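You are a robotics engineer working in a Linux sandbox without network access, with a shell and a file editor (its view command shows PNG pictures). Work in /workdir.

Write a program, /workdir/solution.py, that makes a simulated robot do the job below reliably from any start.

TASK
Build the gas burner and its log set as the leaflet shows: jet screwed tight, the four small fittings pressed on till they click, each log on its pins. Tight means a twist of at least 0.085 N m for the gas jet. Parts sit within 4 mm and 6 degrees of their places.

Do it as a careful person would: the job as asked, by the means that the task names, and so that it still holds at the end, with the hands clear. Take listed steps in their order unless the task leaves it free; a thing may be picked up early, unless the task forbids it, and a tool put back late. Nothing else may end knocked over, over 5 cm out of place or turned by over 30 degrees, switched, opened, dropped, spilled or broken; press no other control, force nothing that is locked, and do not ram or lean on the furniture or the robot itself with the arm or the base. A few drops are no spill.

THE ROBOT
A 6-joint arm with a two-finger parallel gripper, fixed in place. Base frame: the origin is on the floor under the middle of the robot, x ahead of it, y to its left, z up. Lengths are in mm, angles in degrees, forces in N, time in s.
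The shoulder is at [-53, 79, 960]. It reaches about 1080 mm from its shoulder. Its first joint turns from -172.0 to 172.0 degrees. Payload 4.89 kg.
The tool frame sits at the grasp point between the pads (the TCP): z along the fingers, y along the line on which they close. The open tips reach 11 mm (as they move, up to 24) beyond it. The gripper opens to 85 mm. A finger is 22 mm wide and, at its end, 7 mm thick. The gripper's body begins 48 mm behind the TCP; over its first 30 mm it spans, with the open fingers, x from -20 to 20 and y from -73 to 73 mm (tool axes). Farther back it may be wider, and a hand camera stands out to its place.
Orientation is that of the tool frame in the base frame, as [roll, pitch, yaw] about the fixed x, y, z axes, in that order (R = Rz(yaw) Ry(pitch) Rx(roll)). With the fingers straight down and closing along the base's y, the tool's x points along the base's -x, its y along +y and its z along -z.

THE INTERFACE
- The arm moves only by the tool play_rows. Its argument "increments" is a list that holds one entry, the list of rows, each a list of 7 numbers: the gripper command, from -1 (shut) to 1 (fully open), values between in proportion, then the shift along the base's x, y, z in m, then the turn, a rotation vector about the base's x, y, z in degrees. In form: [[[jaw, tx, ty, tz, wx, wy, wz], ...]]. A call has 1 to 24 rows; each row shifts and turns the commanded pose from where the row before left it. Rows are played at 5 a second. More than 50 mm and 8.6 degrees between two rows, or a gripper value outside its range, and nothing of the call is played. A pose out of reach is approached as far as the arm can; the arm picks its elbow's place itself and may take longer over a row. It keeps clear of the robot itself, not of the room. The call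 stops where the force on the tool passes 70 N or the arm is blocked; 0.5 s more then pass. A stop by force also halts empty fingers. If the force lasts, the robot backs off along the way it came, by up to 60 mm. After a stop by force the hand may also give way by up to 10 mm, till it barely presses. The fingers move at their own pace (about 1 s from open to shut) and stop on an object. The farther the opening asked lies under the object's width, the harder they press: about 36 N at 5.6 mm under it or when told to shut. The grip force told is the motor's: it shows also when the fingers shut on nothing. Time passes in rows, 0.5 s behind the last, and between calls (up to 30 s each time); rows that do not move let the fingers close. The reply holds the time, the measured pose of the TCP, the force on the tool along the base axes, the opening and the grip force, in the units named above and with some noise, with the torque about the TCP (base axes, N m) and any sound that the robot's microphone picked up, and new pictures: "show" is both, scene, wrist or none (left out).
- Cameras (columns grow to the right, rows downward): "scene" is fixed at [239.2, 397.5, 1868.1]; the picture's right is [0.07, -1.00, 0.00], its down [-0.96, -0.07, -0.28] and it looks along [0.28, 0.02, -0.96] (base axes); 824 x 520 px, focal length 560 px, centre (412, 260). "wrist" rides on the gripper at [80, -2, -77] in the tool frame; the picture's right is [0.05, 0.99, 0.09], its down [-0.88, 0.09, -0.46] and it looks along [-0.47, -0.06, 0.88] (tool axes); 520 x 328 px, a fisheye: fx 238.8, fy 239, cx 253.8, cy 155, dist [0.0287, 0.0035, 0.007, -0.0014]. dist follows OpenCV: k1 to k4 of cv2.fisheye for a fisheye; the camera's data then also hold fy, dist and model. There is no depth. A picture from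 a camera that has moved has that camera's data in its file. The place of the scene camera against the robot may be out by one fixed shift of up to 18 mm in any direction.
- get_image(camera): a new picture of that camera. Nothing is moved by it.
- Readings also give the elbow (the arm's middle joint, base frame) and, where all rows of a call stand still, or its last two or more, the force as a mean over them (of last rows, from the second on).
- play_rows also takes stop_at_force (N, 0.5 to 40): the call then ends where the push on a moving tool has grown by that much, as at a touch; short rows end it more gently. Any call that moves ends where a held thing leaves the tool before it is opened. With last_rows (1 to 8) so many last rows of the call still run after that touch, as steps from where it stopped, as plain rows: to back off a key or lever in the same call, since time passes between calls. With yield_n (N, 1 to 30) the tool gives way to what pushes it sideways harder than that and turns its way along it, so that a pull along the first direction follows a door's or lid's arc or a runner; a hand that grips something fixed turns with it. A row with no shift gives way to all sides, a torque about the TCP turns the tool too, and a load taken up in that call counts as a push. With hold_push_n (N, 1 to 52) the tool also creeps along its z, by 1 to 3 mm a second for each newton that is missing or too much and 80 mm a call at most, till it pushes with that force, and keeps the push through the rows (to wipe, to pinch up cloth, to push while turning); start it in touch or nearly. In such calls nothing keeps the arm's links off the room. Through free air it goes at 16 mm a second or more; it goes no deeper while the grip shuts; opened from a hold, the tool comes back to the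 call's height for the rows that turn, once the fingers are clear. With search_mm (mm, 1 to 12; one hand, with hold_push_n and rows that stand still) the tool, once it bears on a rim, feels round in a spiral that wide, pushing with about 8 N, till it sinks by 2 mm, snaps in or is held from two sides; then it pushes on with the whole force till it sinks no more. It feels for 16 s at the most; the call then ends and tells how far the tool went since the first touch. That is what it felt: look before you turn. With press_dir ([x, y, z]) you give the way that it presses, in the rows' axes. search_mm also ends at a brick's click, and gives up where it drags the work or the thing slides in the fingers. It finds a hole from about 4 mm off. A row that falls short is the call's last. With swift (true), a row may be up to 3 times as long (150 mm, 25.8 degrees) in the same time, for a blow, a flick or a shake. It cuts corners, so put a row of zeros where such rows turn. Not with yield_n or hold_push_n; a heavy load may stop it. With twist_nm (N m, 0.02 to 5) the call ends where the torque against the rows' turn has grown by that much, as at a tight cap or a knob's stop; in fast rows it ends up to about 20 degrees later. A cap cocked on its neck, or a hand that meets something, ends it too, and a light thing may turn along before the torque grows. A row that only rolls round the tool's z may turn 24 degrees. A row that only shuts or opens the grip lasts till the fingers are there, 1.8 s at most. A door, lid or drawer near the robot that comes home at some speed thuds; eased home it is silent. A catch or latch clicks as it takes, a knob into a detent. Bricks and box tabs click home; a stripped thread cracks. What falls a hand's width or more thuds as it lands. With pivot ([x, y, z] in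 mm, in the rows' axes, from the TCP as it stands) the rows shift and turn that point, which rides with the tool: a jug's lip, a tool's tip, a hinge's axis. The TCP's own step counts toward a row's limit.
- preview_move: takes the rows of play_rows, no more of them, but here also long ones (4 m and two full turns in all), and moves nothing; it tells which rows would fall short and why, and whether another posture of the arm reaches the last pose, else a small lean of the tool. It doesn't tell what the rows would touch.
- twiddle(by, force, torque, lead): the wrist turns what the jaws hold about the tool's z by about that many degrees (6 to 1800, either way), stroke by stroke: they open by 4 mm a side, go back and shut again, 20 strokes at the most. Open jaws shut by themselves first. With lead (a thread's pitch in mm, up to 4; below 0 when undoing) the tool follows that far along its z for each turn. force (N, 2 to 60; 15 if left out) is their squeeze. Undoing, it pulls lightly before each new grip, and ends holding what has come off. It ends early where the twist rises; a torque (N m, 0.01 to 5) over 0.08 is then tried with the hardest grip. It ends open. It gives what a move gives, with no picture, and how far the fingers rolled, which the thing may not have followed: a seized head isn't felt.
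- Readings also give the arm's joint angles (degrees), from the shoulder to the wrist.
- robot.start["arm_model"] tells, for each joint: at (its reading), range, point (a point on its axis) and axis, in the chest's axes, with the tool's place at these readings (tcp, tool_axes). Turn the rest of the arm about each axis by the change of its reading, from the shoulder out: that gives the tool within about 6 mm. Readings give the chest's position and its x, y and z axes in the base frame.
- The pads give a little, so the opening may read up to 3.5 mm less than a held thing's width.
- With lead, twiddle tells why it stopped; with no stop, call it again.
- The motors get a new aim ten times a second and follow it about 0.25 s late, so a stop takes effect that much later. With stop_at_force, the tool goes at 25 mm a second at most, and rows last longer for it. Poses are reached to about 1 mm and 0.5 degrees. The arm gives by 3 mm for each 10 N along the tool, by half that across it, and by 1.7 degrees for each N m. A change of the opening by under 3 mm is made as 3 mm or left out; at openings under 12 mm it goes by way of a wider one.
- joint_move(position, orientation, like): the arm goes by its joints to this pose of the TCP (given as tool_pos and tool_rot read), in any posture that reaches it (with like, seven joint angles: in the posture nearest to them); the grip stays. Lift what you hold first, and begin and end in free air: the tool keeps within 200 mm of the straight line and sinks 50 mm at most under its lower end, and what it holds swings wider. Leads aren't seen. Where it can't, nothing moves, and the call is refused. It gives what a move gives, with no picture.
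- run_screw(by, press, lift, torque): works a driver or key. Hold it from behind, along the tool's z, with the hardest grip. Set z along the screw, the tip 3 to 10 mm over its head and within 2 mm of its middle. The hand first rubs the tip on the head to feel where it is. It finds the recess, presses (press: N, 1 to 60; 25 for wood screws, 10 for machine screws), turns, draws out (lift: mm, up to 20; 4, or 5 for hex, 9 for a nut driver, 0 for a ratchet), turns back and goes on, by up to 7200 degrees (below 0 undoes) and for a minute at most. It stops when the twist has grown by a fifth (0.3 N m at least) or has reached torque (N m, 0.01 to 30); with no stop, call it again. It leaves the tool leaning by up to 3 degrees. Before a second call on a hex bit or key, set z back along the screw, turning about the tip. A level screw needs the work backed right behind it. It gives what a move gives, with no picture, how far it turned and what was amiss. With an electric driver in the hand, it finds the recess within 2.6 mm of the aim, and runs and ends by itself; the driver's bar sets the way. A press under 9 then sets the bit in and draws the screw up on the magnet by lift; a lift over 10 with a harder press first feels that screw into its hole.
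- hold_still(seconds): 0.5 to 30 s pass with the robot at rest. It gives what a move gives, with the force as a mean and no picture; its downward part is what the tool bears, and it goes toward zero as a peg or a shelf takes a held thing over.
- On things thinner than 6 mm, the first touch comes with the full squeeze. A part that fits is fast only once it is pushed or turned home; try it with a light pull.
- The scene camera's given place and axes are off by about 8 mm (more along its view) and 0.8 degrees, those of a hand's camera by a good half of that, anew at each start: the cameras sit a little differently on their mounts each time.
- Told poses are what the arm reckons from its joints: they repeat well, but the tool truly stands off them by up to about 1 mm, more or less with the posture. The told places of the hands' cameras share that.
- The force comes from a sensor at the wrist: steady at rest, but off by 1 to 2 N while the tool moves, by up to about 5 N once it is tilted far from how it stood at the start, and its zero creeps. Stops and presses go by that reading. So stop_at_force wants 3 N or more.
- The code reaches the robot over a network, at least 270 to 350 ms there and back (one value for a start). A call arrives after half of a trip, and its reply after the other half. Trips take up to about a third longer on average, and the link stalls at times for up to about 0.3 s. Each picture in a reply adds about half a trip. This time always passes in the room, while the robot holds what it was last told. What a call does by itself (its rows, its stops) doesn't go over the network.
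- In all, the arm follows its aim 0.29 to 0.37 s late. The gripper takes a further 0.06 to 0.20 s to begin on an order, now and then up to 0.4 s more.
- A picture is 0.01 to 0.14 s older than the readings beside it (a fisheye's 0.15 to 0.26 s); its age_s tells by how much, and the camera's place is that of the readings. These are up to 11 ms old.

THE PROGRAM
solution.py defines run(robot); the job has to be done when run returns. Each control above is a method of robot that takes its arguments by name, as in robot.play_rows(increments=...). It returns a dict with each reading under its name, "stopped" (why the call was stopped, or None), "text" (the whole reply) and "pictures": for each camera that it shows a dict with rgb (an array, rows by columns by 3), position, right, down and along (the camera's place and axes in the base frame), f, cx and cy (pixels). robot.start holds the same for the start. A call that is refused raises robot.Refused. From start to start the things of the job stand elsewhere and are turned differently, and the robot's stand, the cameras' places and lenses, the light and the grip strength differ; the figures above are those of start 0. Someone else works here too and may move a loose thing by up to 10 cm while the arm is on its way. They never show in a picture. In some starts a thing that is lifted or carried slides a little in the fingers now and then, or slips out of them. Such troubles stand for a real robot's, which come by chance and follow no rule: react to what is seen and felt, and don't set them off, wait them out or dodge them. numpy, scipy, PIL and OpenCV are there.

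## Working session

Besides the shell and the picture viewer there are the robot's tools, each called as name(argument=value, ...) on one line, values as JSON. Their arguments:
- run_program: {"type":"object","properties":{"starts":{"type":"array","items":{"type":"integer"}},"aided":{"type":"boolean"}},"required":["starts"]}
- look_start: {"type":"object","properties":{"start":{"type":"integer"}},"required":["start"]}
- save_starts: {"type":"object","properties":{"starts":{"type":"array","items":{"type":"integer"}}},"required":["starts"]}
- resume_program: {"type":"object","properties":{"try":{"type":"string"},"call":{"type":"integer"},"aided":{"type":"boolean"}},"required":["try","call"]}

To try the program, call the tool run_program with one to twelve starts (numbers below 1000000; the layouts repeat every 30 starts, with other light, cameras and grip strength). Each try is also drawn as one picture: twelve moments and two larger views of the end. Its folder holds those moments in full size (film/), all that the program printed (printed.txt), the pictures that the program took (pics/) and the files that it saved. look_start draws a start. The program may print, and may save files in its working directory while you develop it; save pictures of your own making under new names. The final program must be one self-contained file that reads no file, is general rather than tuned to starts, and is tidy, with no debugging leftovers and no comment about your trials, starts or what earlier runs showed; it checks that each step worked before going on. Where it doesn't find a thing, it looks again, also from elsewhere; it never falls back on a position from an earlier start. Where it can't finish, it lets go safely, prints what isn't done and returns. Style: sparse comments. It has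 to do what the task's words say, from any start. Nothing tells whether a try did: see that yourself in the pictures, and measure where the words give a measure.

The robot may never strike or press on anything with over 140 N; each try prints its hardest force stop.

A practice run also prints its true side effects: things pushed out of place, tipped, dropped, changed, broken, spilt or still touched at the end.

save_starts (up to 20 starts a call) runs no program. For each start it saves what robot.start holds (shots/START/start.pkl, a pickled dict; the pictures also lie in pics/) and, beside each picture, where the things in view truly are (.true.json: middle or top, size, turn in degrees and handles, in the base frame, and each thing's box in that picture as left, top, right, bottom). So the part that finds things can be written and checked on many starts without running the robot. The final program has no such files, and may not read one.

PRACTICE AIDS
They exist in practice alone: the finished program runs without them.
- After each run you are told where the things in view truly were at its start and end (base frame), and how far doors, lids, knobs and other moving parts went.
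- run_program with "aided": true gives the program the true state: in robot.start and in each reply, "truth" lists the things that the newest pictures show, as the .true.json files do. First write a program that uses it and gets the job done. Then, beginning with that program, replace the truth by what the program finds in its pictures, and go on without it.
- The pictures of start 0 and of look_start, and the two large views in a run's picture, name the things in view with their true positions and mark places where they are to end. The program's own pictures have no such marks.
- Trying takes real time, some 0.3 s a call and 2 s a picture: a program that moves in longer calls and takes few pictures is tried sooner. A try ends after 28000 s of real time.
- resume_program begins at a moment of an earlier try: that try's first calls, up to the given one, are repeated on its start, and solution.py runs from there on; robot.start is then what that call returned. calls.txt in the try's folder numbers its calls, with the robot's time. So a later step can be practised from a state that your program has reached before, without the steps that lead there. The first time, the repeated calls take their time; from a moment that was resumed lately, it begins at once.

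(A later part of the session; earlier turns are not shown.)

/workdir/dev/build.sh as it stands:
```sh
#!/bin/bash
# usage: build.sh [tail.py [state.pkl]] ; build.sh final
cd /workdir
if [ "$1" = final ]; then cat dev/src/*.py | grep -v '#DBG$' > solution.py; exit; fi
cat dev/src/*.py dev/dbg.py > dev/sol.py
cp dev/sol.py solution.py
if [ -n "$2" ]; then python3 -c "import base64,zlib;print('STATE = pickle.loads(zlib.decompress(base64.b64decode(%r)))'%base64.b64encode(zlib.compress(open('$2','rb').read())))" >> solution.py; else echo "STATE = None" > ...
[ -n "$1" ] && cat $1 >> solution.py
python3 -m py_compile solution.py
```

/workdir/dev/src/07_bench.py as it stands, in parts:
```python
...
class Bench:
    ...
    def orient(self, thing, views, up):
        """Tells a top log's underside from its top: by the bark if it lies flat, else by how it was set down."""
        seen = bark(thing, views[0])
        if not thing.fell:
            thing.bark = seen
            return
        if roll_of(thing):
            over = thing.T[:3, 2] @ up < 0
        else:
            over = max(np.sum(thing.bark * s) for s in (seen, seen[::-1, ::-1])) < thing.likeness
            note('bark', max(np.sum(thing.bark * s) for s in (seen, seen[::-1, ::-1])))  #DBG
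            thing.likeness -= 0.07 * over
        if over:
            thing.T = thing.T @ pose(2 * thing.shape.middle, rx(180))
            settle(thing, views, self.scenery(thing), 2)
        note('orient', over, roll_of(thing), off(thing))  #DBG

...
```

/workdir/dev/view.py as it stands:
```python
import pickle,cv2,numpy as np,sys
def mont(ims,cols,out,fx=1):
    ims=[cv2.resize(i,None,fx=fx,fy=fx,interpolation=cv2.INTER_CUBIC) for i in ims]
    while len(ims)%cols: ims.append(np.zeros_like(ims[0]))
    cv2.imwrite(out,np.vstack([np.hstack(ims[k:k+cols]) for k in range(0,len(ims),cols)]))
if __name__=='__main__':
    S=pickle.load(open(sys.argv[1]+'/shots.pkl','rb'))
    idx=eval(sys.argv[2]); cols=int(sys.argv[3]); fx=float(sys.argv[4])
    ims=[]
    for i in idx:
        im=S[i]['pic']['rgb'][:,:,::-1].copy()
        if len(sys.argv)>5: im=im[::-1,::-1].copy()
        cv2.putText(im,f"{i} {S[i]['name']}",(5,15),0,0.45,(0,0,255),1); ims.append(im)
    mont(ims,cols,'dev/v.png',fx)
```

resume_program(try="049_start177", call=470, aided=true)

```text
start 177: the program ran to its end; ended at 1560 s after 183 calls; force stops 0; side effects: none; picture: runs/052_start177/film.png
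truly, at the start (base frame, mm): burner bar middle [239.0, 804.0, 757.0], turned 67.0 degrees; grate bar middle [619.0, 598.0, 781.0], turned 140.0 degrees; grate bar middle [684.0, 460.0, 781.0], turned -48.0 degrees; oak log middle [75.0, 910.0, 767.0], turned 56.0 degrees; ash log middle [134.0, 848.0, 767.0], turned 44.0 degrees; birch log middle [804.0, 609.0, 754.0], turned 136.0 degrees; charred log middle [716.0, 399.0, 754.0], turned 36.0 degrees; birch log middle [758.0, 563.0, 754.0], turned 149.0 degrees; gas jet middle [801.0, 459.0, 752.0], turned -81.0 degrees; pilot hood middle [834.0, 325.0, 751.0], turned -64.0 degrees; spark electrode middle [876.0, 498.0, 751.0], turned 178.0 degrees; flame sensor middle [712.0, 681.0, 749.0], turned 154.0 degrees; igniter button middle [585.0, 406.0, 753.0], turned -179.0 degrees; wooden rest middle [258.0, 847.0, 746.0], turned -26.0 degrees
truly, at the end (base frame, mm): burner bar middle [451.0, 709.0, 787.0], turned -32.0 degrees; grate bar middle [386.0, 750.0, 797.0], turned -32.0 degrees; grate bar middle [521.0, 665.0, 797.0], turned -32.0 degrees; oak log middle [477.0, 745.0, 839.0], turned 148.0 degrees; ash log middle [430.0, 669.0, 839.0], turned 147.0 degrees; birch log middle [521.0, 664.0, 860.0], turned -147.0 degrees; charred log middle [453.0, 707.0, 860.0], turned 58.0 degrees; birch log middle [387.0, 749.0, 860.0], turned -97.0 degrees; pilot hood middle [326.0, 665.0, 780.0], turned 145.0 degrees; spark electrode middle [364.0, 641.0, 782.0], turned -31.0 degrees; flame sensor middle [402.0, 617.0, 784.0], turned -46.0 degrees; igniter button middle [491.0, 561.0, 773.0], turned 11.0 degrees; burner pan middle [444.0, 693.0, 767.0], turned -32.0 degrees; wooden rest middle [258.0, 846.0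, 746.0], turned -26.0 degrees; leaflet middle [596.0, 958.0, 875.0], turned -24.0 degrees
```

```bash
cd /workdir; cut -c1-190 runs/052_start177/notes.txt | grep "spot\|orient\|bark\|fetch\|rake\|TROUBLE\|JUDGE\|plan\|last"
```

```text
[468 1108s cpu2] spot birch log 0 None
[475 1126s cpu6] spot birch log 0.87 off [37.8 37.3  0.6] yaw 136.0 tilt 0
[482 1150s cpu9] spot birch log 0.92 off [37.5 37.  -0.7] yaw 136.0 tilt 0
[482 1150s cpu9] bark 0.07
[482 1150s cpu9] orient True 178.28 off [37.6 37.1 -0.7] yaw 136.0 tilt 0
[482 1150s cpu10] rake birch log [ 34. 813. 776.  30.  86.  -7.] [-59.3  -53.69  -0.  ]
[487 1168s cpu10] raked [ 2.1  0.  -0.3] [-60.23 -54.87  -0.52]
[494 1181s cpu13] spot birch log 1.02 off [ 6.6 -4.1 -0.7] yaw 136.0 tilt 0
[494 1181s cpu13] bark 0.08
[494 1181s cpu13] orient True 178.69 off [ 6.6 -4.5 -0.9] yaw 136.0 tilt 0
[494 1181s cpu25] rake birch log [ 33. 802. 771.  15.  88.  -8.] [-60.32 -52.55  -0.  ]
[499 1211s cpu25] raked [ 2.3  0.  -0.7] [-59.97 -51.56   0.31]
[507 1231s cpu28] spot birch log 0.99 off [ -0.4 -36.1  -0. ] yaw 136.0 tilt 0
[507 1231s cpu28] bark 0.07
[507 1231s cpu28] orient True -179.03 off [ -0.4 -36.   -0.5] yaw 136.0 tilt 0
[507 1231s cpu32] fetch birch log 8 10.70 [  36.  807.  776.    6.  114. -160.] [638.65 525.91 762.39]
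[510 1244s cpu32] last look 0.95 [ 0.36 -0.13  0.  ] off [ -0.1 -36.1  -0.5] yaw 136.0 tilt 0
[530 1295s cpu35] spot birch log 1.06 off [ 0.3 -0.1 -0.8] yaw 30.0 tilt 129
[530 1295s cpu35] orient False 129.62 off [ 0.3 -0.1 -0.8] yaw 30.0 tilt 129
[530 1295s cpu37] fetch birch log 8 4.58 [ 25. 655. 775.  -2.  70.  -5.] [633.56 511.39 753.44]
[533 1305s cpu37] last look 0.51 [-0.31  0.1   0.  ] off [-0.   0.  -0.8] yaw 30.0 tilt 129
[550 1348s cpu43] spot birch log 1.14 off [-0.5 -1.  -1.2] yaw 120.0 tilt 90
[550 1348s cpu43] orient True -89.65 off [-0.2 -0.8 -1. ] yaw 120.0 tilt 90
[550 1348s cpu45] fetch birch log 8 4.94 [ 31. 767. 775. -20.  90.  92.] [647.1  511.27 747.23]
[554 1364s cpu45] last look 0.41 [-0.22  0.58 -0.  ] off [-0.4 -0.2 -1. ] yaw 120.0 tilt 90
[573 1414s cpu51] spot birch log 1.17 off [ 0.3 -0.3 -1.3] yaw -150.0 tilt 51
[573 1414s cpu51] orient False 50.12 off [ 0.3 -0.3 -1.3] yaw -150.0 tilt 51
[573 1414s cpu51] fetch birch log 8 3.92 [ 38. 690. 775.  -3. 110.   9.] [643.66 517.23 742.04]
[576 1423s cpu51] last look 0.96 [0.26 0.14 0.  ] off [ 0.5 -0.2 -1.3] yaw -150.0 tilt 51
[596 1472s cpu55] spot birch log 0.97 off [ 0.2 -1.  -0.3] yaw 120.0 tilt 0
[596 1472s cpu55] bark 0.94
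[596 1472s cpu55] orient False 0 off [ 0.2 -1.  -0.3] yaw 120.0 tilt 0
[596 1472s cpu55] plan birch log 0.08 [ 32. 667. 768.  -0.  90.  92.] [ 45. 695. 874.   0.  89.  13.]
[599 1480s cpu55] last look 0.97 [-0.11  0.3  -0.  ] off [ 0.1 -0.7 -0.3] yaw 120.0 tilt 0
[617 1516s cpu56] spot charred log 1.33 off [0.  0.4 0.1] yaw 36.0 tilt 0
[617 1516s cpu56] plan charred log 0.00 [ 21. 656. 769.   0.  90. -15.] [ 51. 698. 874.  -0.  90.  -6.]
[620 1524s cpu56] last look 0.98 [-0.38 -0.09 -0.  ] off [-0.3  0.3  0.1] yaw 36.0 tilt 0
[641 1560s cpu57] JUDGE ok 2.22
```

```bash
cd /workdir; sed -i 's/thing.likeness -= 0.07 \* over/thing.likeness -= 0.05 * over/' dev/src/07_bench.py; cp -r dev/src dev/bak/8; dev/build.sh; dev/build.sh final; grep -n "DBG\|note(\|draw(\|keep(\|snapshot" solution.py; python3 -m pyflakes solution.py 2>&1 | head; awk 'length>120' solution.py | wc -l; wc -l solution.py
```

```text
python3.13: No module named pyflakes
0
1749 solution.py
```

run_program(starts=[200,201,202,203,204,205,206,207,208,209,210,211])

```text
start 200: the program ran to its end; ended at 1194 s after 552 calls; force stops 0; side effects: none; picture: runs/053_start200/film.png
truly, at the start (base frame, mm): burner bar middle [351.0, 685.0, 761.0], turned 48.0 degrees; grate bar middle [646.0, 249.0, 784.0], turned 54.0 degrees; grate bar middle [293.0, 875.0, 784.0], turned -16.0 degrees; oak log middle [306.0, 732.0, 770.0], turned 44.0 degrees; ash log middle [763.0, 376.0, 770.0], turned 49.0 degrees; birch log middle [787.0, 152.0, 757.0], turned -7.0 degrees; charred log middle [968.0, 304.0, 757.0], turned -160.0 degrees; birch log middle [720.0, 592.0, 757.0], turned 132.0 degrees; gas jet middle [888.0, 408.0, 755.0], turned -10.0 degrees; pilot hood middle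 [387.0, 460.0, 754.0], turned -98.0 degrees; spark electrode middle [830.0, 279.0, 754.0], turned -45.0 degrees; flame sensor middle [993.0, 482.0, 753.0], turned 115.0 degrees; igniter button middle [661.0, 338.0, 756.0], turned 137.0 degrees; wooden rest middle [347.0, 681.0, 749.0], turned -45.0 degrees
truly, at the end (base frame, mm): burner bar middle [532.0, 559.0, 791.0], turned -45.0 degrees; grate bar middle [478.0, 614.0, 800.0], turned 134.0 degrees; grate bar middle [590.0, 501.0, 800.0], turned -45.0 degrees; oak log middle [566.0, 589.0, 842.0], turned -45.0 degrees; ash log middle [502.0, 525.0, 842.0], turned 135.0 degrees; birch log middle [589.0, 501.0, 863.0], turned 20.0 degrees; charred log middle [534.0, 557.0, 863.0], turned 45.0 degrees; birch log middle [479.0, 614.0, 863.0], turned 70.0 degrees; pilot hood middle [400.0, 545.0, 784.0], turned 151.0 degrees; spark electrode middle [432.0, 513.0, 786.0], turned -49.0 degrees; flame sensor middle [463.0, 481.0, 788.0], turned -31.0 degrees; igniter button middle [537.0, 406.0, 776.0], turned -57.0 degrees; burner pan middle [521.0, 545.0, 770.0], turned -45.0 degrees; wooden rest middle [347.0, 681.0, 749.0], turned -45.0 degrees; leaflet middle [727.0, 843.0, 878.0], turned -43.0 degrees
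gas jet: tightened with 0.29 N m
The burner and its log set are built.

start 201: the program ran to its end; ended at 1167 s after 519 calls; force stops 0; side effects: none; picture: runs/053_start201/film.png
truly, at the start (base frame, mm): burner bar middle [418.0, 620.0, 745.0], turned 42.0 degrees; grate bar middle [684.0, 111.0, 770.0], turned 108.0 degrees; grate bar middle [772.0, 12.0, 770.0], turned 100.0 degrees; oak log middle [353.0, 703.0, 756.0], turned 23.0 degrees; ash log middle [321.0, 893.0, 756.0], turned -13.0 degrees; birch log middle [862.0, 346.0, 743.0], turned -123.0 degrees; charred log middle [774.0, 288.0, 743.0], turned 106.0 degrees; birch log middle [724.0, 618.0, 743.0], turned 168.0 degrees; gas jet middle [827.0, 148.0, 741.0], turned 23.0 degrees; pilot hood middle [981.0, 257.0, 740.0], turned 8.0 degrees; spark electrode middle [879.0, 228.0, 740.0], turned 137.0 degrees; flame sensor middle [866.0, 425.0, 738.0], turned 27.0 degrees; igniter button middle [721.0, 531.0, 742.0], turned 50.0 degrees; burner pan middle [560.0, 458.0, 756.0], turned -59.0 degrees; wooden rest middle [411.0, 644.0, 735.0], turned -70.0 degrees
truly, at the end (base frame, mm): burner bar middle [573.0, 469.0, 776.0], turned -59.0 degrees; grate bar middle [534.0, 535.0, 786.0], turned -59.0 degrees; grate bar middle [616.0, 398.0, 786.0], turned -59.0 degrees; oak log middle [614.0, 490.0, 828.0], turned -59.0 degrees; ash log middle [536.0, 444.0, 828.0], turned 121.0 degrees; birch log middle [616.0, 400.0, 849.0], turned 6.0 degrees; charred log middle [575.0, 467.0, 849.0], turned -149.0 degrees; birch log middle [534.0, 535.0, 849.0], turned 56.0 degrees; pilot hood middle [442.0, 486.0, 769.0], turned 151.0 degrees; spark electrode middle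 [465.0, 448.0, 771.0], turned -60.0 degrees; flame sensor middle [489.0, 409.0, 773.0], turned -75.0 degrees; igniter button middle [543.0, 319.0, 762.0], turned 125.0 degrees; burner pan middle [560.0, 458.0, 756.0], turned -59.0 degrees; wooden rest middle [411.0, 644.0, 735.0], turned -70.0 degrees
gas jet: tightened with 0.24 N m
The burner and its log set are built.

start 202: the program ran to its end; ended at 1185 s after 520 calls; force stops 0; side effects: none; picture: runs/053_start202/film.png
truly, at the start (base frame, mm): burner bar middle [417.0, 608.0, 756.0], turned 35.0 degrees; grate bar middle [577.0, 205.0, 780.0], turned -32.0 degrees; grate bar middle [647.0, 124.0, 780.0], turned -48.0 degrees; oak log middle [316.0, 808.0, 765.0], turned 50.0 degrees; ash log middle [436.0, 737.0, 765.0], turned 23.0 degrees; birch log middle [825.0, 230.0, 753.0], turned 131.0 degrees; charred log middle [734.0, 1.0, 753.0], turned -152.0 degrees; birch log middle [933.0, 278.0, 753.0], turned 2.0 degrees; gas jet middle [764.0, 401.0, 750.0], turned -33.0 degrees; pilot hood middle [687.0, 295.0, 749.0], turned 10.0 degrees; spark electrode middle [371.0, 408.0, 749.0], turned -49.0 degrees; flame sensor middle [665.0, 557.0, 748.0], turned 12.0 degrees; igniter button middle [753.0, 512.0, 751.0], turned -105.0 degrees; burner pan middle [556.0, 451.0, 766.0], turned -57.0 degrees; wooden rest middle [406.0, 608.0, 745.0], turned -51.0 degrees
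truly, at the end (base frame, mm): burner bar middle [569.0, 463.0, 786.0], turned -57.0 degrees; grate bar middle [527.0, 528.0, 796.0], turned 123.0 degrees; grate bar middle [614.0, 393.0, 796.0], turned -57.0 degrees; oak log middle [609.0, 486.0, 837.0], turned 123.0 degrees; ash log middle [533.0, 436.0, 837.0], turned -57.0 degrees; birch log middle [527.0, 527.0, 859.0], turned 58.0 degrees; charred log middle [571.0, 461.0, 859.0], turned 33.0 degrees; birch log middle [614.0, 394.0, 859.0], turned 8.0 degrees; pilot hood middle [437.0, 475.0, 779.0], turned -101.0 degrees; spark electrode middle [462.0, 437.0, 781.0], turned -71.0 degrees; flame sensor middle [486.0, 399.0, 783.0], turned -71.0 degrees; igniter button middle [543.0, 311.0, 771.0], turned -176.0 degrees; burner pan middle [556.0, 451.0, 766.0], turned -57.0 degrees; wooden rest middle [406.0, 608.0, 745.0], turned -51.0 degrees; leaflet middle [874.0, 565.0, 873.0], turned -59.0 degrees
gas jet: tightened with 0.24 N m
pilot hood: it is not on its place
The burner and its log set are built.

start 203: the program ran to its end; ended at 1100 s after 501 calls; force stops 0; side effects: none; picture: runs/053_start203/film.png
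truly, at the start (base frame, mm): burner bar middle [247.0, 611.0, 764.0], turned 42.0 degrees; grate bar middle [77.0, 763.0, 788.0], turned -150.0 degrees; grate bar middle [741.0, 566.0, 788.0], turned 51.0 degrees; oak log middle [220.0, 686.0, 773.0], turned 40.0 degrees; ash log middle [721.0, 278.0, 773.0], turned 130.0 degrees; birch log middle [851.0, 121.0, 761.0], turned -122.0 degrees; charred log middle [755.0, 395.0, 761.0], turned 139.0 degrees; birch log middle [876.0, 313.0, 761.0], turned 23.0 degrees; gas jet middle [552.0, 272.0, 758.0], turned 64.0 degrees; pilot hood middle [680.0, 223.0, 758.0], turned 70.0 degrees; spark electrode middle [637.0, 576.0, 757.0], turned 82.0 degrees; flame sensor middle [819.0, 432.0, 756.0], turned 112.0 degrees; igniter button middle [575.0, 679.0, 759.0], turned 13.0 degrees; wooden rest middle [295.0, 646.0, 753.0], turned -38.0 degrees
truly, at the end (base frame, mm): burner bar middle [487.0, 518.0, 794.0], turned -53.0 degrees; grate bar middle [537.0, 453.0, 804.0], turned -53.0 degrees; grate bar middle [441.0, 579.0, 804.0], turned -53.0 degrees; oak log middle [525.0, 543.0, 845.0], turned 127.0 degrees; ash log middle [453.0, 489.0, 845.0], turned 127.0 degrees; birch log middle [536.0, 453.0, 867.0], turned -168.0 degrees; charred log middle [488.0, 516.0, 867.0], turned 37.0 degrees; birch log middle [440.0, 579.0, 867.0], turned -118.0 degrees; pilot hood middle [355.0, 520.0, 787.0], turned 157.0 degrees; spark electrode middle [382.0, 485.0, 789.0], turned -51.0 degrees; flame sensor middle [409.0, 449.0, 791.0], turned -96.0 degrees; igniter button middle [473.0, 365.0, 779.0], turned 7.0 degrees; burner pan middle [475.0, 505.0, 774.0], turned -53.0 degrees; wooden rest middle [295.0, 646.0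, 753.0], turned -38.0 degrees; leaflet middle [683.0, 798.0, 881.0], turned -36.0 degrees
gas jet: tightened with 0.26 N m
The burner and its log set are built.

start 204: the program ran to its end; ended at 1203 s after 501 calls; force stops 0; side effects: none; picture: runs/053_start204/film.png
truly, at the start (base frame, mm): burner bar middle [338.0, 756.0, 758.0], turned 52.0 degrees; grate bar middle [651.0, 398.0, 782.0], turned -49.0 degrees; grate bar middle [697.0, 327.0, 782.0], turned -33.0 degrees; oak log middle [230.0, 812.0, 768.0], turned 64.0 degrees; ash log middle [68.0, 874.0, 768.0], turned -69.0 degrees; birch log middle [802.0, 233.0, 755.0], turned 46.0 degrees; charred log middle [782.0, 465.0, 755.0], turned -51.0 degrees; birch log middle [889.0, 543.0, 755.0], turned 133.0 degrees; gas jet middle [638.0, 722.0, 753.0], turned -28.0 degrees; pilot hood middle [445.0, 468.0, 752.0], turned 70.0 degrees; spark electrode middle [758.0, 591.0, 752.0], turned -176.0 degrees; flame sensor middle [692.0, 554.0, 750.0], turned 168.0 degrees; igniter button middle [720.0, 616.0, 754.0], turned -128.0 degrees; burner pan middle [493.0, 634.0, 768.0], turned -40.0 degrees; wooden rest middle [334.0, 780.0, 747.0], turned -27.0 degrees
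truly, at the end (base frame, mm): burner bar middle [503.0, 649.0, 788.0], turned -40.0 degrees; grate bar middle [443.0, 698.0, 798.0], turned 140.0 degrees; grate bar middle [566.0, 595.0, 798.0], turned 140.0 degrees; oak log middle [534.0, 681.0, 840.0], turned 140.0 degrees; ash log middle [475.0, 613.0, 840.0], turned 140.0 degrees; birch log middle [565.0, 597.0, 861.0], turned -155.0 degrees; charred log middle [504.0, 647.0, 861.0], turned -130.0 degrees; birch log middle [444.0, 698.0, 861.0], turned 75.0 degrees; pilot hood middle [372.0, 622.0, 781.0], turned 151.0 degrees; spark electrode middle [407.0, 593.0, 783.0], turned -40.0 degrees; flame sensor middle [441.0, 564.0, 785.0], turned -55.0 degrees; igniter button middle [521.0, 497.0, 774.0], turned -139.0 degrees; burner pan middle [493.0, 634.0, 768.0], turned -40.0 degrees; wooden rest middle [334.0, 780.0, 747.0], turned -27.0 degrees; leaflet middle [647.0, 946.0, 876.0], turned -49.0 degrees
gas jet: tightened with 0.25 N m
The burner and its log set are built.

start 205: the program ran to its end; ended at 1041 s after 452 calls; force stops 0; side effects: none; picture: runs/053_start205/film.png
truly, at the start (base frame, mm): burner bar middle [397.0, 752.0, 750.0], turned -135.0 degrees; grate bar middle [632.0, 297.0, 774.0], turned -37.0 degrees; grate bar middle [676.0, 220.0, 774.0], turned -52.0 degrees; oak log middle [216.0, 954.0, 759.0], turned -105.0 degrees; ash log middle [357.0, 803.0, 759.0], turned -135.0 degrees; birch log middle [724.0, 153.0, 747.0], turned 25.0 degrees; charred log middle [799.0, 95.0, 747.0], turned -112.0 degrees; birch log middle [880.0, 392.0, 747.0], turned 116.0 degrees; gas jet middle [529.0, 305.0, 744.0], turned 64.0 degrees; pilot hood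 middle [500.0, 354.0, 744.0], turned -45.0 degrees; spark electrode middle [689.0, 432.0, 743.0], turned -161.0 degrees; flame sensor middle [659.0, 635.0, 742.0], turned -142.0 degrees; igniter button middle [407.0, 486.0, 745.0], turned -114.0 degrees
truly, at the end (base frame, mm): burner bar middle [555.0, 565.0, 780.0], turned -50.0 degrees; grate bar middle [505.0, 625.0, 790.0], turned -50.0 degrees; grate bar middle [608.0, 502.0, 790.0], turned -50.0 degrees; oak log middle [591.0, 593.0, 831.0], turned 130.0 degrees; ash log middle [523.0, 535.0, 831.0], turned 130.0 degrees; birch log middle [607.0, 503.0, 853.0], turned 15.0 degrees; charred log middle [556.0, 564.0, 853.0], turned 40.0 degrees; birch log middle [506.0, 624.0, 853.0], turned 66.0 degrees; pilot hood middle [423.0, 561.0, 773.0], turned 163.0 degrees; spark electrode middle [452.0, 527.0, 775.0], turned -50.0 degrees; flame sensor middle [481.0, 492.0, 777.0], turned -64.0 degrees; igniter button middle [548.0, 412.0, 765.0], turned 17.0 degrees; burner pan middle [544.0, 552.0, 760.0], turned -50.0 degrees; wooden rest middle [368.0, 697.0, 739.0], turned -43.0 degrees; leaflet middle [752.0, 796.0, 868.0], turned -58.0 degrees
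gas jet: tightened with 0.46 N m
The burner and its log set are built.

start 206: the program ran to its end; ended at 1130 s after 487 calls; force stops 0; side effects: none; picture: runs/053_start206/film.png
truly, at the start (base frame, mm): burner bar middle [323.0, 814.0, 751.0], turned -119.0 degrees; grate bar middle [679.0, 592.0, 775.0], turned 150.0 degrees; grate bar middle [668.0, 469.0, 775.0], turned -47.0 degrees; oak log middle [62.0, 895.0, 761.0], turned 85.0 degrees; ash log middle [191.0, 803.0, 761.0], turned 65.0 degrees; birch log middle [827.0, 484.0, 748.0], turned -114.0 degrees; charred log middle [854.0, 651.0, 748.0], turned -103.0 degrees; birch log middle [926.0, 381.0, 748.0], turned 91.0 degrees; gas jet middle [512.0, 875.0, 746.0], turned 179.0 degrees; pilot hood middle [452.0, 515.0, 745.0], turned -75.0 degrees; spark electrode middle [718.0, 375.0, 745.0], turned -94.0 degrees; flame sensor middle [799.0, 559.0, 743.0], turned 51.0 degrees; igniter button middle [532.0, 453.0, 747.0], turned -145.0 degrees
truly, at the end (base frame, mm): burner bar middle [490.0, 694.0, 781.0], turned -32.0 degrees; grate bar middle [425.0, 735.0, 791.0], turned 148.0 degrees; grate bar middle [561.0, 651.0, 791.0], turned -32.0 degrees; oak log middle [516.0, 732.0, 833.0], turned 148.0 degrees; ash log middle [469.0, 655.0, 833.0], turned 148.0 degrees; birch log middle [426.0, 734.0, 854.0], turned -97.0 degrees; charred log middle [492.0, 693.0, 854.0], turned 58.0 degrees; birch log middle [559.0, 651.0, 854.0], turned -147.0 degrees; pilot hood middle [366.0, 649.0, 774.0], turned 162.0 degrees; spark electrode middle [404.0, 625.0, 776.0], turned -55.0 degrees; flame sensor middle [442.0, 601.0, 778.0], turned -47.0 degrees; igniter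 button middle [531.0, 546.0, 767.0], turned 64.0 degrees; burner pan middle [483.0, 678.0, 761.0], turned -32.0 degrees; wooden rest middle [275.0, 753.0, 740.0], turned -46.0 degrees; leaflet middle [607.0, 1016.0, 869.0], turned -33.0 degrees
gas jet: tightened with 0.22 N m
flame sensor: the part slipped out of the fingers
The burner and its log set are built.

start 207: the program ran to its end; ended at 1311 s after 593 calls; force stops 0; side effects: none; picture: runs/053_start207/film.png
truly, at the start (base frame, mm): burner bar middle [239.0, 804.0, 757.0], turned 67.0 degrees; grate bar middle [619.0, 598.0, 781.0], turned 140.0 degrees; grate bar middle [684.0, 460.0, 781.0], turned -48.0 degrees; oak log middle [75.0, 910.0, 767.0], turned 56.0 degrees; ash log middle [134.0, 848.0, 767.0], turned 44.0 degrees; birch log middle [804.0, 609.0, 754.0], turned 136.0 degrees; charred log middle [716.0, 399.0, 754.0], turned 36.0 degrees; birch log middle [758.0, 563.0, 754.0], turned 149.0 degrees; gas jet middle [801.0, 459.0, 752.0], turned -81.0 degrees; pilot hood middle [834.0, 325.0, 751.0], turned -64.0 degrees; spark electrode middle [876.0, 498.0, 751.0], turned 178.0 degrees; flame sensor middle [712.0, 681.0, 749.0], turned 154.0 degrees; igniter button middle [585.0, 406.0, 753.0], turned -179.0 degrees
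truly, at the end (base frame, mm): burner bar middle [451.0, 710.0, 787.0], turned -32.0 degrees; grate bar middle [386.0, 750.0, 797.0], turned 148.0 degrees; grate bar middle [521.0, 665.0, 797.0], turned 148.0 degrees; oak log middle [477.0, 745.0, 839.0], turned -33.0 degrees; ash log middle [430.0, 669.0, 839.0], turned 148.0 degrees; birch log middle [520.0, 665.0, 860.0], turned 33.0 degrees; charred log middle [454.0, 708.0, 860.0], turned -122.0 degrees; birch log middle [387.0, 749.0, 860.0], turned 83.0 degrees; pilot hood middle [326.0, 665.0, 780.0], turned 162.0 degrees; spark electrode middle [364.0, 641.0, 782.0], turned -62.0 degrees; flame sensor middle [402.0, 617.0, 784.0], turned -47.0 degrees; igniter button middle [491.0, 561.0, 773.0], turned -119.0 degrees; burner pan middle [444.0, 693.0, 767.0], turned -32.0 degrees; wooden rest middle [258.0, 847.0, 746.0], turned -26.0 degrees; leaflet middle [596.0, 958.0, 875.0], turned -24.0 degrees
gas jet: tightened with 0.24 N m
birch log: the part slipped out of the fingers
The burner and its log set are built.

start 208: the program ran to its end; ended at 1207 s after 548 calls; force stops 0; side effects: none; picture: runs/053_start208/film.png
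truly, at the start (base frame, mm): burner bar middle [610.0, 746.0, 746.0], turned 139.0 degrees; grate bar middle [484.0, 399.0, 776.0], turned 61.0 degrees; grate bar middle [702.0, 385.0, 776.0], turned -36.0 degrees; oak log middle [217.0, 849.0, 762.0], turned 58.0 degrees; ash log middle [117.0, 921.0, 762.0], turned 57.0 degrees; birch log middle [868.0, 409.0, 749.0], turned -73.0 degrees; charred log middle [742.0, 248.0, 749.0], turned 138.0 degrees; birch log middle [884.0, 659.0, 749.0], turned -99.0 degrees; gas jet middle [677.0, 513.0, 747.0], turned -55.0 degrees; pilot hood middle [615.0, 297.0, 746.0], turned 130.0 degrees; spark electrode middle [652.0, 425.0, 746.0], turned -107.0 degrees; flame sensor middle [773.0, 334.0, 744.0], turned -79.0 degrees; igniter button middle [780.0, 485.0, 748.0], turned -27.0 degrees
truly, at the end (base frame, mm): burner bar middle [502.0, 640.0, 782.0], turned -46.0 degrees; grate bar middle [449.0, 695.0, 792.0], turned 134.0 degrees; grate bar middle [560.0, 581.0, 792.0], turned -46.0 degrees; oak log middle [537.0, 669.0, 834.0], turned 134.0 degrees; ash log middle [473.0, 607.0, 834.0], turned -46.0 degrees; birch log middle [560.0, 582.0, 855.0], turned 19.0 degrees; charred log middle [504.0, 638.0, 855.0], turned -136.0 degrees; birch log middle [450.0, 695.0, 855.0], turned 70.0 degrees; pilot hood middle [370.0, 626.0, 775.0], turned -178.0 degrees; spark electrode middle [402.0, 594.0, 777.0], turned -30.0 degrees; flame sensor middle [433.0, 562.0, 779.0], turned -76.0 degrees; igniter button middle [506.0, 487.0, 768.0], turned 33.0 degrees; burner pan middle [492.0, 626.0, 762.0], turned -46.0 degrees; wooden rest middle [287.0, 797.0, 741.0], turned -25.0 degrees; leaflet middle [612.0, 979.0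, 870.0], turned -43.0 degrees
gas jet: tightened with 0.28 N m
The burner and its log set are built.

start 209: the program ran to its end; ended at 1543 s after 632 calls; force stops 0; side effects: none; picture: runs/053_start209/film.png
truly, at the start (base frame, mm): burner bar middle [217.0, 710.0, 759.0], turned 41.0 degrees; grate bar middle [527.0, 282.0, 783.0], turned -100.0 degrees; grate bar middle [628.0, 390.0, 783.0], turned 22.0 degrees; oak log middle [22.0, 857.0, 768.0], turned 53.0 degrees; ash log middle [120.0, 790.0, 768.0], turned -126.0 degrees; birch log middle [814.0, 218.0, 756.0], turned -100.0 degrees; charred log middle [799.0, 485.0, 756.0], turned 96.0 degrees; birch log middle [558.0, 642.0, 756.0], turned 123.0 degrees; gas jet middle [304.0, 444.0, 753.0], turned -25.0 degrees; pilot hood middle [647.0, 543.0, 753.0], turned -15.0 degrees; spark electrode middle [689.0, 255.0, 752.0], turned -88.0 degrees; flame sensor middle [735.0, 333.0, 751.0], turned 110.0 degrees; igniter button middle [329.0, 399.0, 754.0], turned -49.0 degrees
truly, at the end (base frame, mm): burner bar middle [411.0, 588.0, 789.0], turned -42.0 degrees; grate bar middle [473.0, 533.0, 799.0], turned 138.0 degrees; grate bar middle [353.0, 639.0, 799.0], turned -42.0 degrees; oak log middle [22.0, 857.0, 768.0], turned 53.0 degrees; ash log middle [120.0, 790.0, 768.0], turned -126.0 degrees; birch log middle [814.0, 218.0, 756.0], turned -100.0 degrees; charred log middle [799.0, 485.0, 756.0], turned 96.0 degrees; birch log middle [558.0, 642.0, 756.0], turned 123.0 degrees; pilot hood middle [280.0, 565.0, 782.0], turned 163.0 degrees; spark electrode middle [314.0, 535.0, 784.0], turned -54.0 degrees; flame sensor middle [347.0, 505.0, 786.0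], turned -56.0 degrees; igniter button middle [426.0, 435.0, 774.0], turned -119.0 degrees
gas jet: tightened with 0.33 N m
grate bar: the part slipped out of the fingers
grate bar: the grate bar is not to be seen
grate bar: the grate bar is not to be seen
grate bar: the grate bar is not to be seen
grate bar: the grate bar is not to be seen
grate bar: the grate bar is not to be seen
Stopped: the grate bar could not be mounted. Not done: grate bar, ash log, oak log, birch log, birch log, charred log

start 210: the program ran to its end; ended at 1040 s after 464 calls; force stops 0; side effects: none; picture: runs/053_start210/film.png
truly, at the start (base frame, mm): burner bar middle [357.0, 583.0, 753.0], turned 38.0 degrees; grate bar middle [644.0, 172.0, 777.0], turned -55.0 degrees; grate bar middle [684.0, 84.0, 777.0], turned 147.0 degrees; oak log middle [347.0, 880.0, 763.0], turned 57.0 degrees; ash log middle [299.0, 670.0, 763.0], turned -119.0 degrees; birch log middle [758.0, 82.0, 750.0], turned -135.0 degrees; charred log middle [733.0, 479.0, 750.0], turned 140.0 degrees; birch log middle [863.0, 312.0, 750.0], turned -46.0 degrees; gas jet middle [510.0, 184.0, 748.0], turned 144.0 degrees; pilot hood middle [882.0, 37.0, 747.0], turned 69.0 degrees; spark electrode middle [790.0, 294.0, 747.0], turned -168.0 degrees; flame sensor middle [486.0, 270.0, 745.0], turned -173.0 degrees; igniter button middle [564.0, 219.0, 749.0], turned -146.0 degrees; wooden rest middle [341.0, 561.0, 742.0], turned -49.0 degrees
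truly, at the end (base frame, mm): burner bar middle [553.0, 445.0, 783.0], turned -52.0 degrees; grate bar middle [506.0, 505.0, 793.0], turned 128.0 degrees; grate bar middle [604.0, 379.0, 793.0], turned 128.0 degrees; oak log middle [590.0, 470.0, 835.0], turned 128.0 degrees; ash log middle [519.0, 415.0, 835.0], turned -52.0 degrees; birch log middle [603.0, 380.0, 856.0], turned -167.0 degrees; charred log middle [555.0, 443.0, 856.0], turned 38.0 degrees; birch log middle [506.0, 505.0, 856.0], turned -117.0 degrees; pilot hood middle [420.0, 446.0, 776.0], turned 142.0 degrees; spark electrode middle [448.0, 410.0, 778.0], turned -83.0 degrees; flame sensor middle [476.0, 374.0, 780.0], turned -96.0 degrees; igniter button middle [540.0, 292.0, 769.0], turned 40.0 degrees; burner pan middle [541.0, 431.0, 763.0], turned -52.0 degrees; wooden rest middle [341.0, 562.0, 742.0], turned -49.0 degrees; leaflet middle [827.0, 666.0, 871.0], turned -56.0 degrees
gas jet: tightened with 0.29 N m
grate bar: the part slipped out of the fingers
The burner and its log set are built.

start 211: the program ran to its end; ended at 1193 s after 530 calls; force stops 0; side effects: none; picture: runs/053_start211/film.png
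truly, at the start (base frame, mm): burner bar middle [346.0, 677.0, 758.0], turned 65.0 degrees; grate bar middle [615.0, 312.0, 782.0], turned 75.0 degrees; grate bar middle [787.0, 270.0, 782.0], turned -78.0 degrees; oak log middle [353.0, 847.0, 767.0], turned 57.0 degrees; ash log middle [208.0, 892.0, 767.0], turned -166.0 degrees; birch log middle [846.0, 178.0, 755.0], turned -150.0 degrees; charred log middle [806.0, 478.0, 755.0], turned 167.0 degrees; birch log middle [943.0, 589.0, 755.0], turned 132.0 degrees; gas jet middle [683.0, 708.0, 752.0], turned 42.0 degrees; pilot hood middle [501.0, 388.0, 752.0], turned 146.0 degrees; spark electrode middle [469.0, 437.0, 751.0], turned 59.0 degrees; flame sensor middle [845.0, 363.0, 750.0], turned -1.0 degrees; igniter button middle [738.0, 445.0, 753.0], turned -125.0 degrees; wooden rest middle [355.0, 661.0, 747.0], turned -27.0 degrees
truly, at the end (base frame, mm): burner bar middle [578.0, 618.0, 788.0], turned -31.0 degrees; grate bar middle [513.0, 659.0, 798.0], turned 148.0 degrees; grate bar middle [648.0, 575.0, 798.0], turned -32.0 degrees; oak log middle [605.0, 655.0, 839.0], turned -32.0 degrees; ash log middle [557.0, 578.0, 839.0], turned 148.0 degrees; birch log middle [648.0, 575.0, 861.0], turned 33.0 degrees; charred log middle [581.0, 617.0, 861.0], turned -121.0 degrees; birch log middle [514.0, 659.0, 861.0], turned -97.0 degrees; pilot hood middle [454.0, 573.0, 781.0], turned -180.0 degrees; spark electrode middle [492.0, 549.0, 783.0], turned -91.0 degrees; flame sensor middle [530.0, 526.0, 785.0], turned -61.0 degrees; igniter button middle [620.0, 471.0, 773.0], turned 10.0 degrees; burner pan middle [571.0, 602.0, 768.0], turned -32.0 degrees; wooden rest middle [355.0, 661.0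, 747.0], turned -27.0 degrees; leaflet middle [746.0, 864.0, 875.0], turned -34.0 degrees
gas jet: tightened with 0.21 N m
The burner and its log set are built.
```

View /workdir/runs/053_start209/film.png

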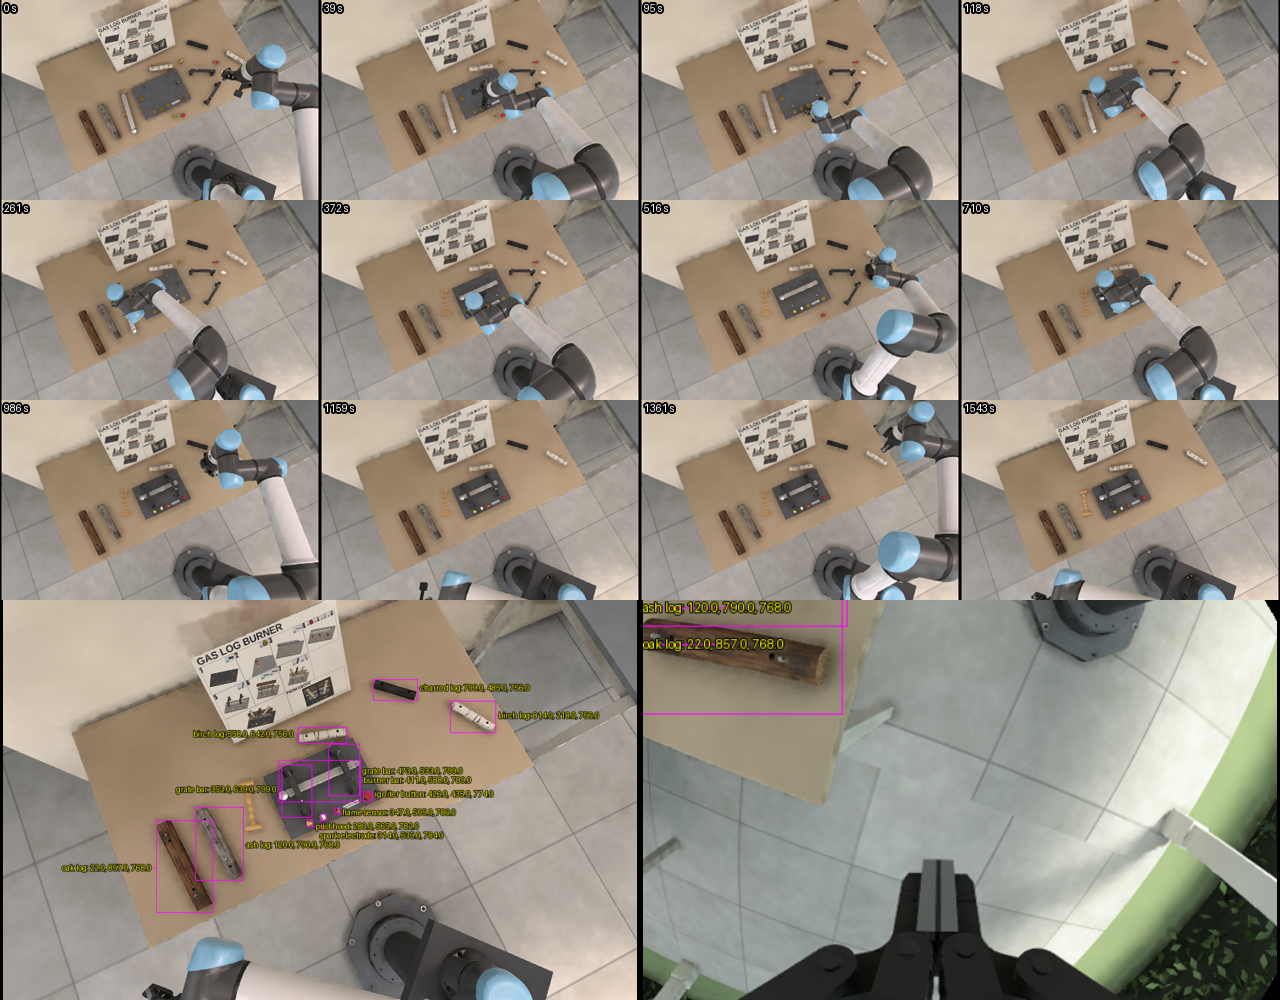

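```bash
cd /workdir; ls runs/053_start209 runs/053_start209/film; ls runs/053_start209/pics | grep png | tr '\n' ' '; head -3 runs/053_start209/calls.txt; grep -v "play_rows$\|get_image$" runs/053_start209/calls.txt | head; cat dev/mj.py
```

```text
runs/053_start209:
calls.txt
film
film.png
pics
printed.txt
solution.py

runs/053_start209/film:
00_0s.png
01_39s.png
02_95s.png
03_118s.png
04_261s.png
05_372s.png
06_516s.png
07_710s.png
08_986s.png
09_1159s.png
10_1361s.png
11_1543s.png
000_scene.png 000_wrist.png 003_wrist.png 005_wrist.png 008_wrist.png 010_wrist.png 013_wrist.png 015_wrist.png 018_wrist.png 022_wrist.png 025_wrist.png 028_wrist.png 030_wrist.png 033_wrist.png 036_wrist.png 039_wrist.png 043_wrist.png 055_wrist.png 059_wrist.png 078_wrist.png 080_wrist.png 084_wrist.png 088_wrist.png 092_wrist.png 105_wrist.png 109_wrist.png 113_wrist.png 121_wrist.png 123_wrist.png 128_wrist.png 138_wrist.png 141_wrist.png 145_wrist.png 168_wrist.png 170_wrist.png 174_wrist.png 183_wrist.png 186_wrist.png 190_wrist.png 214_wrist.png 217_wrist.png 220_wrist.png 231_wrist.png 240_wrist.png 243_wrist.png 251_wrist.png 254_wrist.png 256_wrist.png 284_wrist.png 287_wrist.png 291_wrist.png 298_wrist.png 302_wrist.png 305_wrist.png 325_wrist.png 327_wrist.png 330_wrist.png 336_wrist.png 338_wrist.png 341_wrist.png 352_wrist.png 354_wrist.png 357_wrist.png 372_wrist.png 374_wrist.png 377_wrist.png 379_wrist.png 383_wrist.png 386_wrist.png 389_wrist.png 391_wrist.png 393_wrist.png 395_wrist.png 398_wrist.png 400_wrist.png 402_wrist.png 404_wrist.png 406_wrist.png 408_wrist.png 410_wrist.png 412_wrist.png 414_wrist.png 416_wrist.png 419_wrist.png 421_wrist.png 423_wrist.png 425_wrist.png 427_wrist.png 429_wrist.png 431_wrist.png 436_wrist.png 438_wrist.png 442_wrist.png 444_wrist.png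 447_wrist.png 450_wrist.png 453_wrist.png 455_wrist.png 458_wrist.png 460_wrist.png 462_wrist.png 464_wrist.png 466_wrist.png 468_wrist.png 470_wrist.png 472_wrist.png 474_wrist.png 476_wrist.png 478_wrist.png 480_wrist.png 483_wrist.png 485_wrist.png 487_wrist.png 489_wrist.png 491_wrist.png 493_wrist.png 495_wrist.png 500_wrist.png 502_wrist.png 505_wrist.png 508_wrist.png 511_wrist.png 514_wrist.png 517_wrist.png 519_wrist.png 521_wrist.png 523_wrist.png 525_wrist.png 527_wrist.png 530_wrist.png 532_wrist.png 534_wrist.png 536_wrist.png 538_wrist.png 540_wrist.png 542_wrist.png 544_wrist.png 546_wrist.png 548_wrist.png 550_wrist.png 552_wrist.png 554_wrist.png 557_wrist.png 559_wrist.png 564_wrist.png 566_wrist.png 569_wrist.png 571_wrist.png 574_wrist.png 577_wrist.png 581_wrist.png 583_wrist.png 585_wrist.png 587_wrist.png 589_wrist.png 591_wrist.png 593_wrist.png 595_wrist.png 597_wrist.png 599_wrist.png 601_wrist.png 603_wrist.png 605_wrist.png 607_wrist.png 609_wrist.png 612_wrist.png 614_wrist.png 616_wrist.png 618_wrist.png 620_wrist.png 622_wrist.png 627_wrist.png 629_wrist.png 632_wrist.png 634_wrist.png 637_wrist.png 641_wrist.png 644_wrist.png 646_wrist.png 648_wrist.png 650_wrist.png 652_wrist.png 654_wrist.png 656_wrist.png 658_wrist.png 660_wrist.png 662_wrist.png 664_wrist.png 666_wrist.png 668_wrist.png 670_wrist.png 673_wrist.png 675_wrist.png 677_wrist.png 679_wrist.png 681_wrist.png 683_wrist.png 685_wrist.png 1 5.1 s play_rows
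2 5.4 s get_image
3 8.2 s play_rows
49 182.8 s twiddle
50 208.0 s twiddle
import sys,glob,cv2; sys.path.insert(0,'dev')
from view import mont
fs=[f for p in sys.argv[3:] for f in sorted(glob.glob(p))]
ims=[]
for f in fs:
    im=cv2.imread(f); cv2.putText(im,f.split('/')[-1],(5,25),0,0.8,(0,0,255),2); ims.append(im)
mont(ims,int(sys.argv[1]),'dev/v.png',float(sys.argv[2]))
```

```bash
cd /workdir; python3 dev/mj.py 3 0.9 runs/053_start209/pics/{338,341,352,354,357,372,374,377,379}_wrist.png; sed -n 335,376p runs/053_start209/calls.txt | tr '\n' ';'; cat dev/slips.py; python3 dev/slips.py 2>&1 | tail -50
```

```text
335 781.4 s play_rows;336 781.7 s get_image;337 785.9 s play_rows;338 786.2 s get_image;339 792.3 s play_rows;340 797.5 s play_rows;341 797.9 s get_image;342 803.8 s play_rows;343 806.8 s play_rows;344 807.2 s get_image;345 818.9 s play_rows;346 820.7 s play_rows;347 821.1 s get_image;348 824.6 s play_rows;349 825.0 s get_image;350 828.6 s play_rows;351 828.9 s get_image;352 832.5 s play_rows;353 832.8 s get_image;354 836.3 s play_rows;355 836.7 s get_image;356 840.3 s play_rows;357 840.7 s get_image;358 844.3 s play_rows;359 844.7 s get_image;360 852.6 s play_rows;361 853.1 s get_image;362 856.6 s play_rows;363 857.0 s get_image;364 860.5 s play_rows;365 860.9 s get_image;366 864.5 s play_rows;367 864.8 s get_image;368 868.4 s play_rows;369 868.8 s get_image;370 872.4 s play_rows;371 872.7 s get_image;372 876.2 s play_rows;373 876.5 s get_image;374 885.6 s play_rows;375 886.0 s get_image;376 889.5 s play_rows;import glob,pickle,re,sys,numpy as np
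n=0
for d in sorted(glob.glob('runs/0[2-9]*_start*')):
    try: log=pickle.load(open(d+'/log.pkl','rb')); notes=open(d+'/notes.txt').read()
    except Exception: continue
    n+=1
    g=None
    for i,(c,name,k,r) in enumerate(log):
        if name=='play_rows' and k['increments'][0][0][0]==-1 and i and log[i-1][3].get('width',0)>r['width']+3 and r['width']>10: g=r
        if 'left the tool' in str(r.get('stopped')):
            m=re.search(r'\[%d .*TROUBLE (\w+ \w+)'%c,notes)
            print(d[5:],c,m and m.group(1),r['stopped'][:18],'dp',(np.array(r['tool_pos'])-g['tool_pos']).round(),'dt',round(r['time_s']-g['time_s'],1),r.get('heard'))
print(n)
031_start7 99 pilot hood stopped in row 5:  dp [ 5.  3. 90.] dt 3.4 None
031_start7 325 ash log stopped in row 4:  dp [ 3. 20. 94.] dt 3.3 None
031_start7 363 oak log stopped in row 4:  dp [0. 0. 0.] dt 0.0 None
031_start9 508 charred log stopped in row 4:  dp [-0.  0. 26.] dt 2.0 None
033_start15 299 grate bar stopped in row 4:  dp [-0.  0. 25.] dt 1.8 None
033_start17 464 charred log stopped in row 5:  dp [ -0.   0. 155.] dt 3.4 None
035_start50 104 burner bar stopped in row 5:  dp [-15.  13. 115.] dt 3.6 None
035_start50 419 grate bar stopped in row 4:  dp [ 0. -0. 25.] dt 1.7 None
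035_start58 453 birch log stopped in row 4:  dp [-0.  0. 25.] dt 2.1 None
036_start61 60 gas jet stopped in row 11: dp [190. -29.  90.] dt 4.9 None
036_start62 299 grate bar stopped in row 4:  dp [20.  7. 90.] dt 3.4 None
036_start62 337 grate bar stopped in row 4:  dp [24.  5. 90.] dt 3.4 None
036_start63 287 grate bar stopped in row 4:  dp [-0.  0. 25.] dt 1.9 None
036_start66 393 oak log stopped in row 4:  dp [0. 0. 0.] dt 0.0 None
036_start88 140 pilot hood stopped in row 5:  dp [ 14. -10.  90.] dt 3.5 None
037_start62 358 grate bar stopped in row 1:  dp [88. 50. 44.] dt 8.5 None
038_start102 97 burner bar stopped in row 4:  dp [-0. -0. 25.] dt 1.7 None
038_start104 338 ash log stopped in row 5:  dp [  2.  -2. 121.] dt 3.6 None
038_start105 381 birch log stopped in row 4:  dp [ -0.   0. 151.] dt 3.6 None
039_start62 440 None stopped in row 4:  dp [0. 0. 0.] dt 0.0 None
040_start62 348 None stopped in row 5:  dp [-2.  4. 91.] dt 3.5 None
041_start104 360 ash log stopped in row 4:  dp [-1.  2. 29.] dt 2.5 None
042_start62 273 setup Trouble stopped in row 4:  dp [0. 0. 0.] dt 0.0 None
048_start153 233 flame sensor stopped in row 5:  dp [-19.   1.  89.] dt 3.5 None
048_start156 382 grate bar stopped in row 10: dp [-98.  56.  90.] dt 4.5 None
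048_start158 566 charred log stopped in row 1:  dp [0. 0. 5.] dt 0.9 None
048_start167 437 charred log stopped in row 5:  dp [ -0.   0. 155.] dt 3.5 None
048_start177 708 birch log stopped in row 1:  dp [-0. -0. 34.] dt 2.7 None
049_start177 78 burner bar stopped in row 5:  dp [ -1. -25.  85.] dt 3.5 None
049_start177 469 birch log stopped in row 3:  dp [-2. -1. 90.] dt 3.2 None
049_start180 197 flame sensor stopped in row 14: dp [-33.  62.  85.] dt 5.5 None
049_start180 212 flame sensor stopped in row 4:  dp [-0. -0. 24.] dt 1.6 None
049_start180 296 grate bar stopped in row 4:  dp [-2. 16. 90.] dt 3.5 None
049_start189 210 flame sensor stopped in row 4:  dp [-0.  0. 25.] dt 1.8 None
049_start189 415 birch log stopped in row 5:  dp [29.  3. 95.] dt 3.6 None
050_start177 132 None stopped in row 2:  dp [-0. -0. 17.] dt 2.9 None
050_start189 315 grate bar stopped in row 5:  dp [15. -9. 90.] dt 3.6 None
101
```

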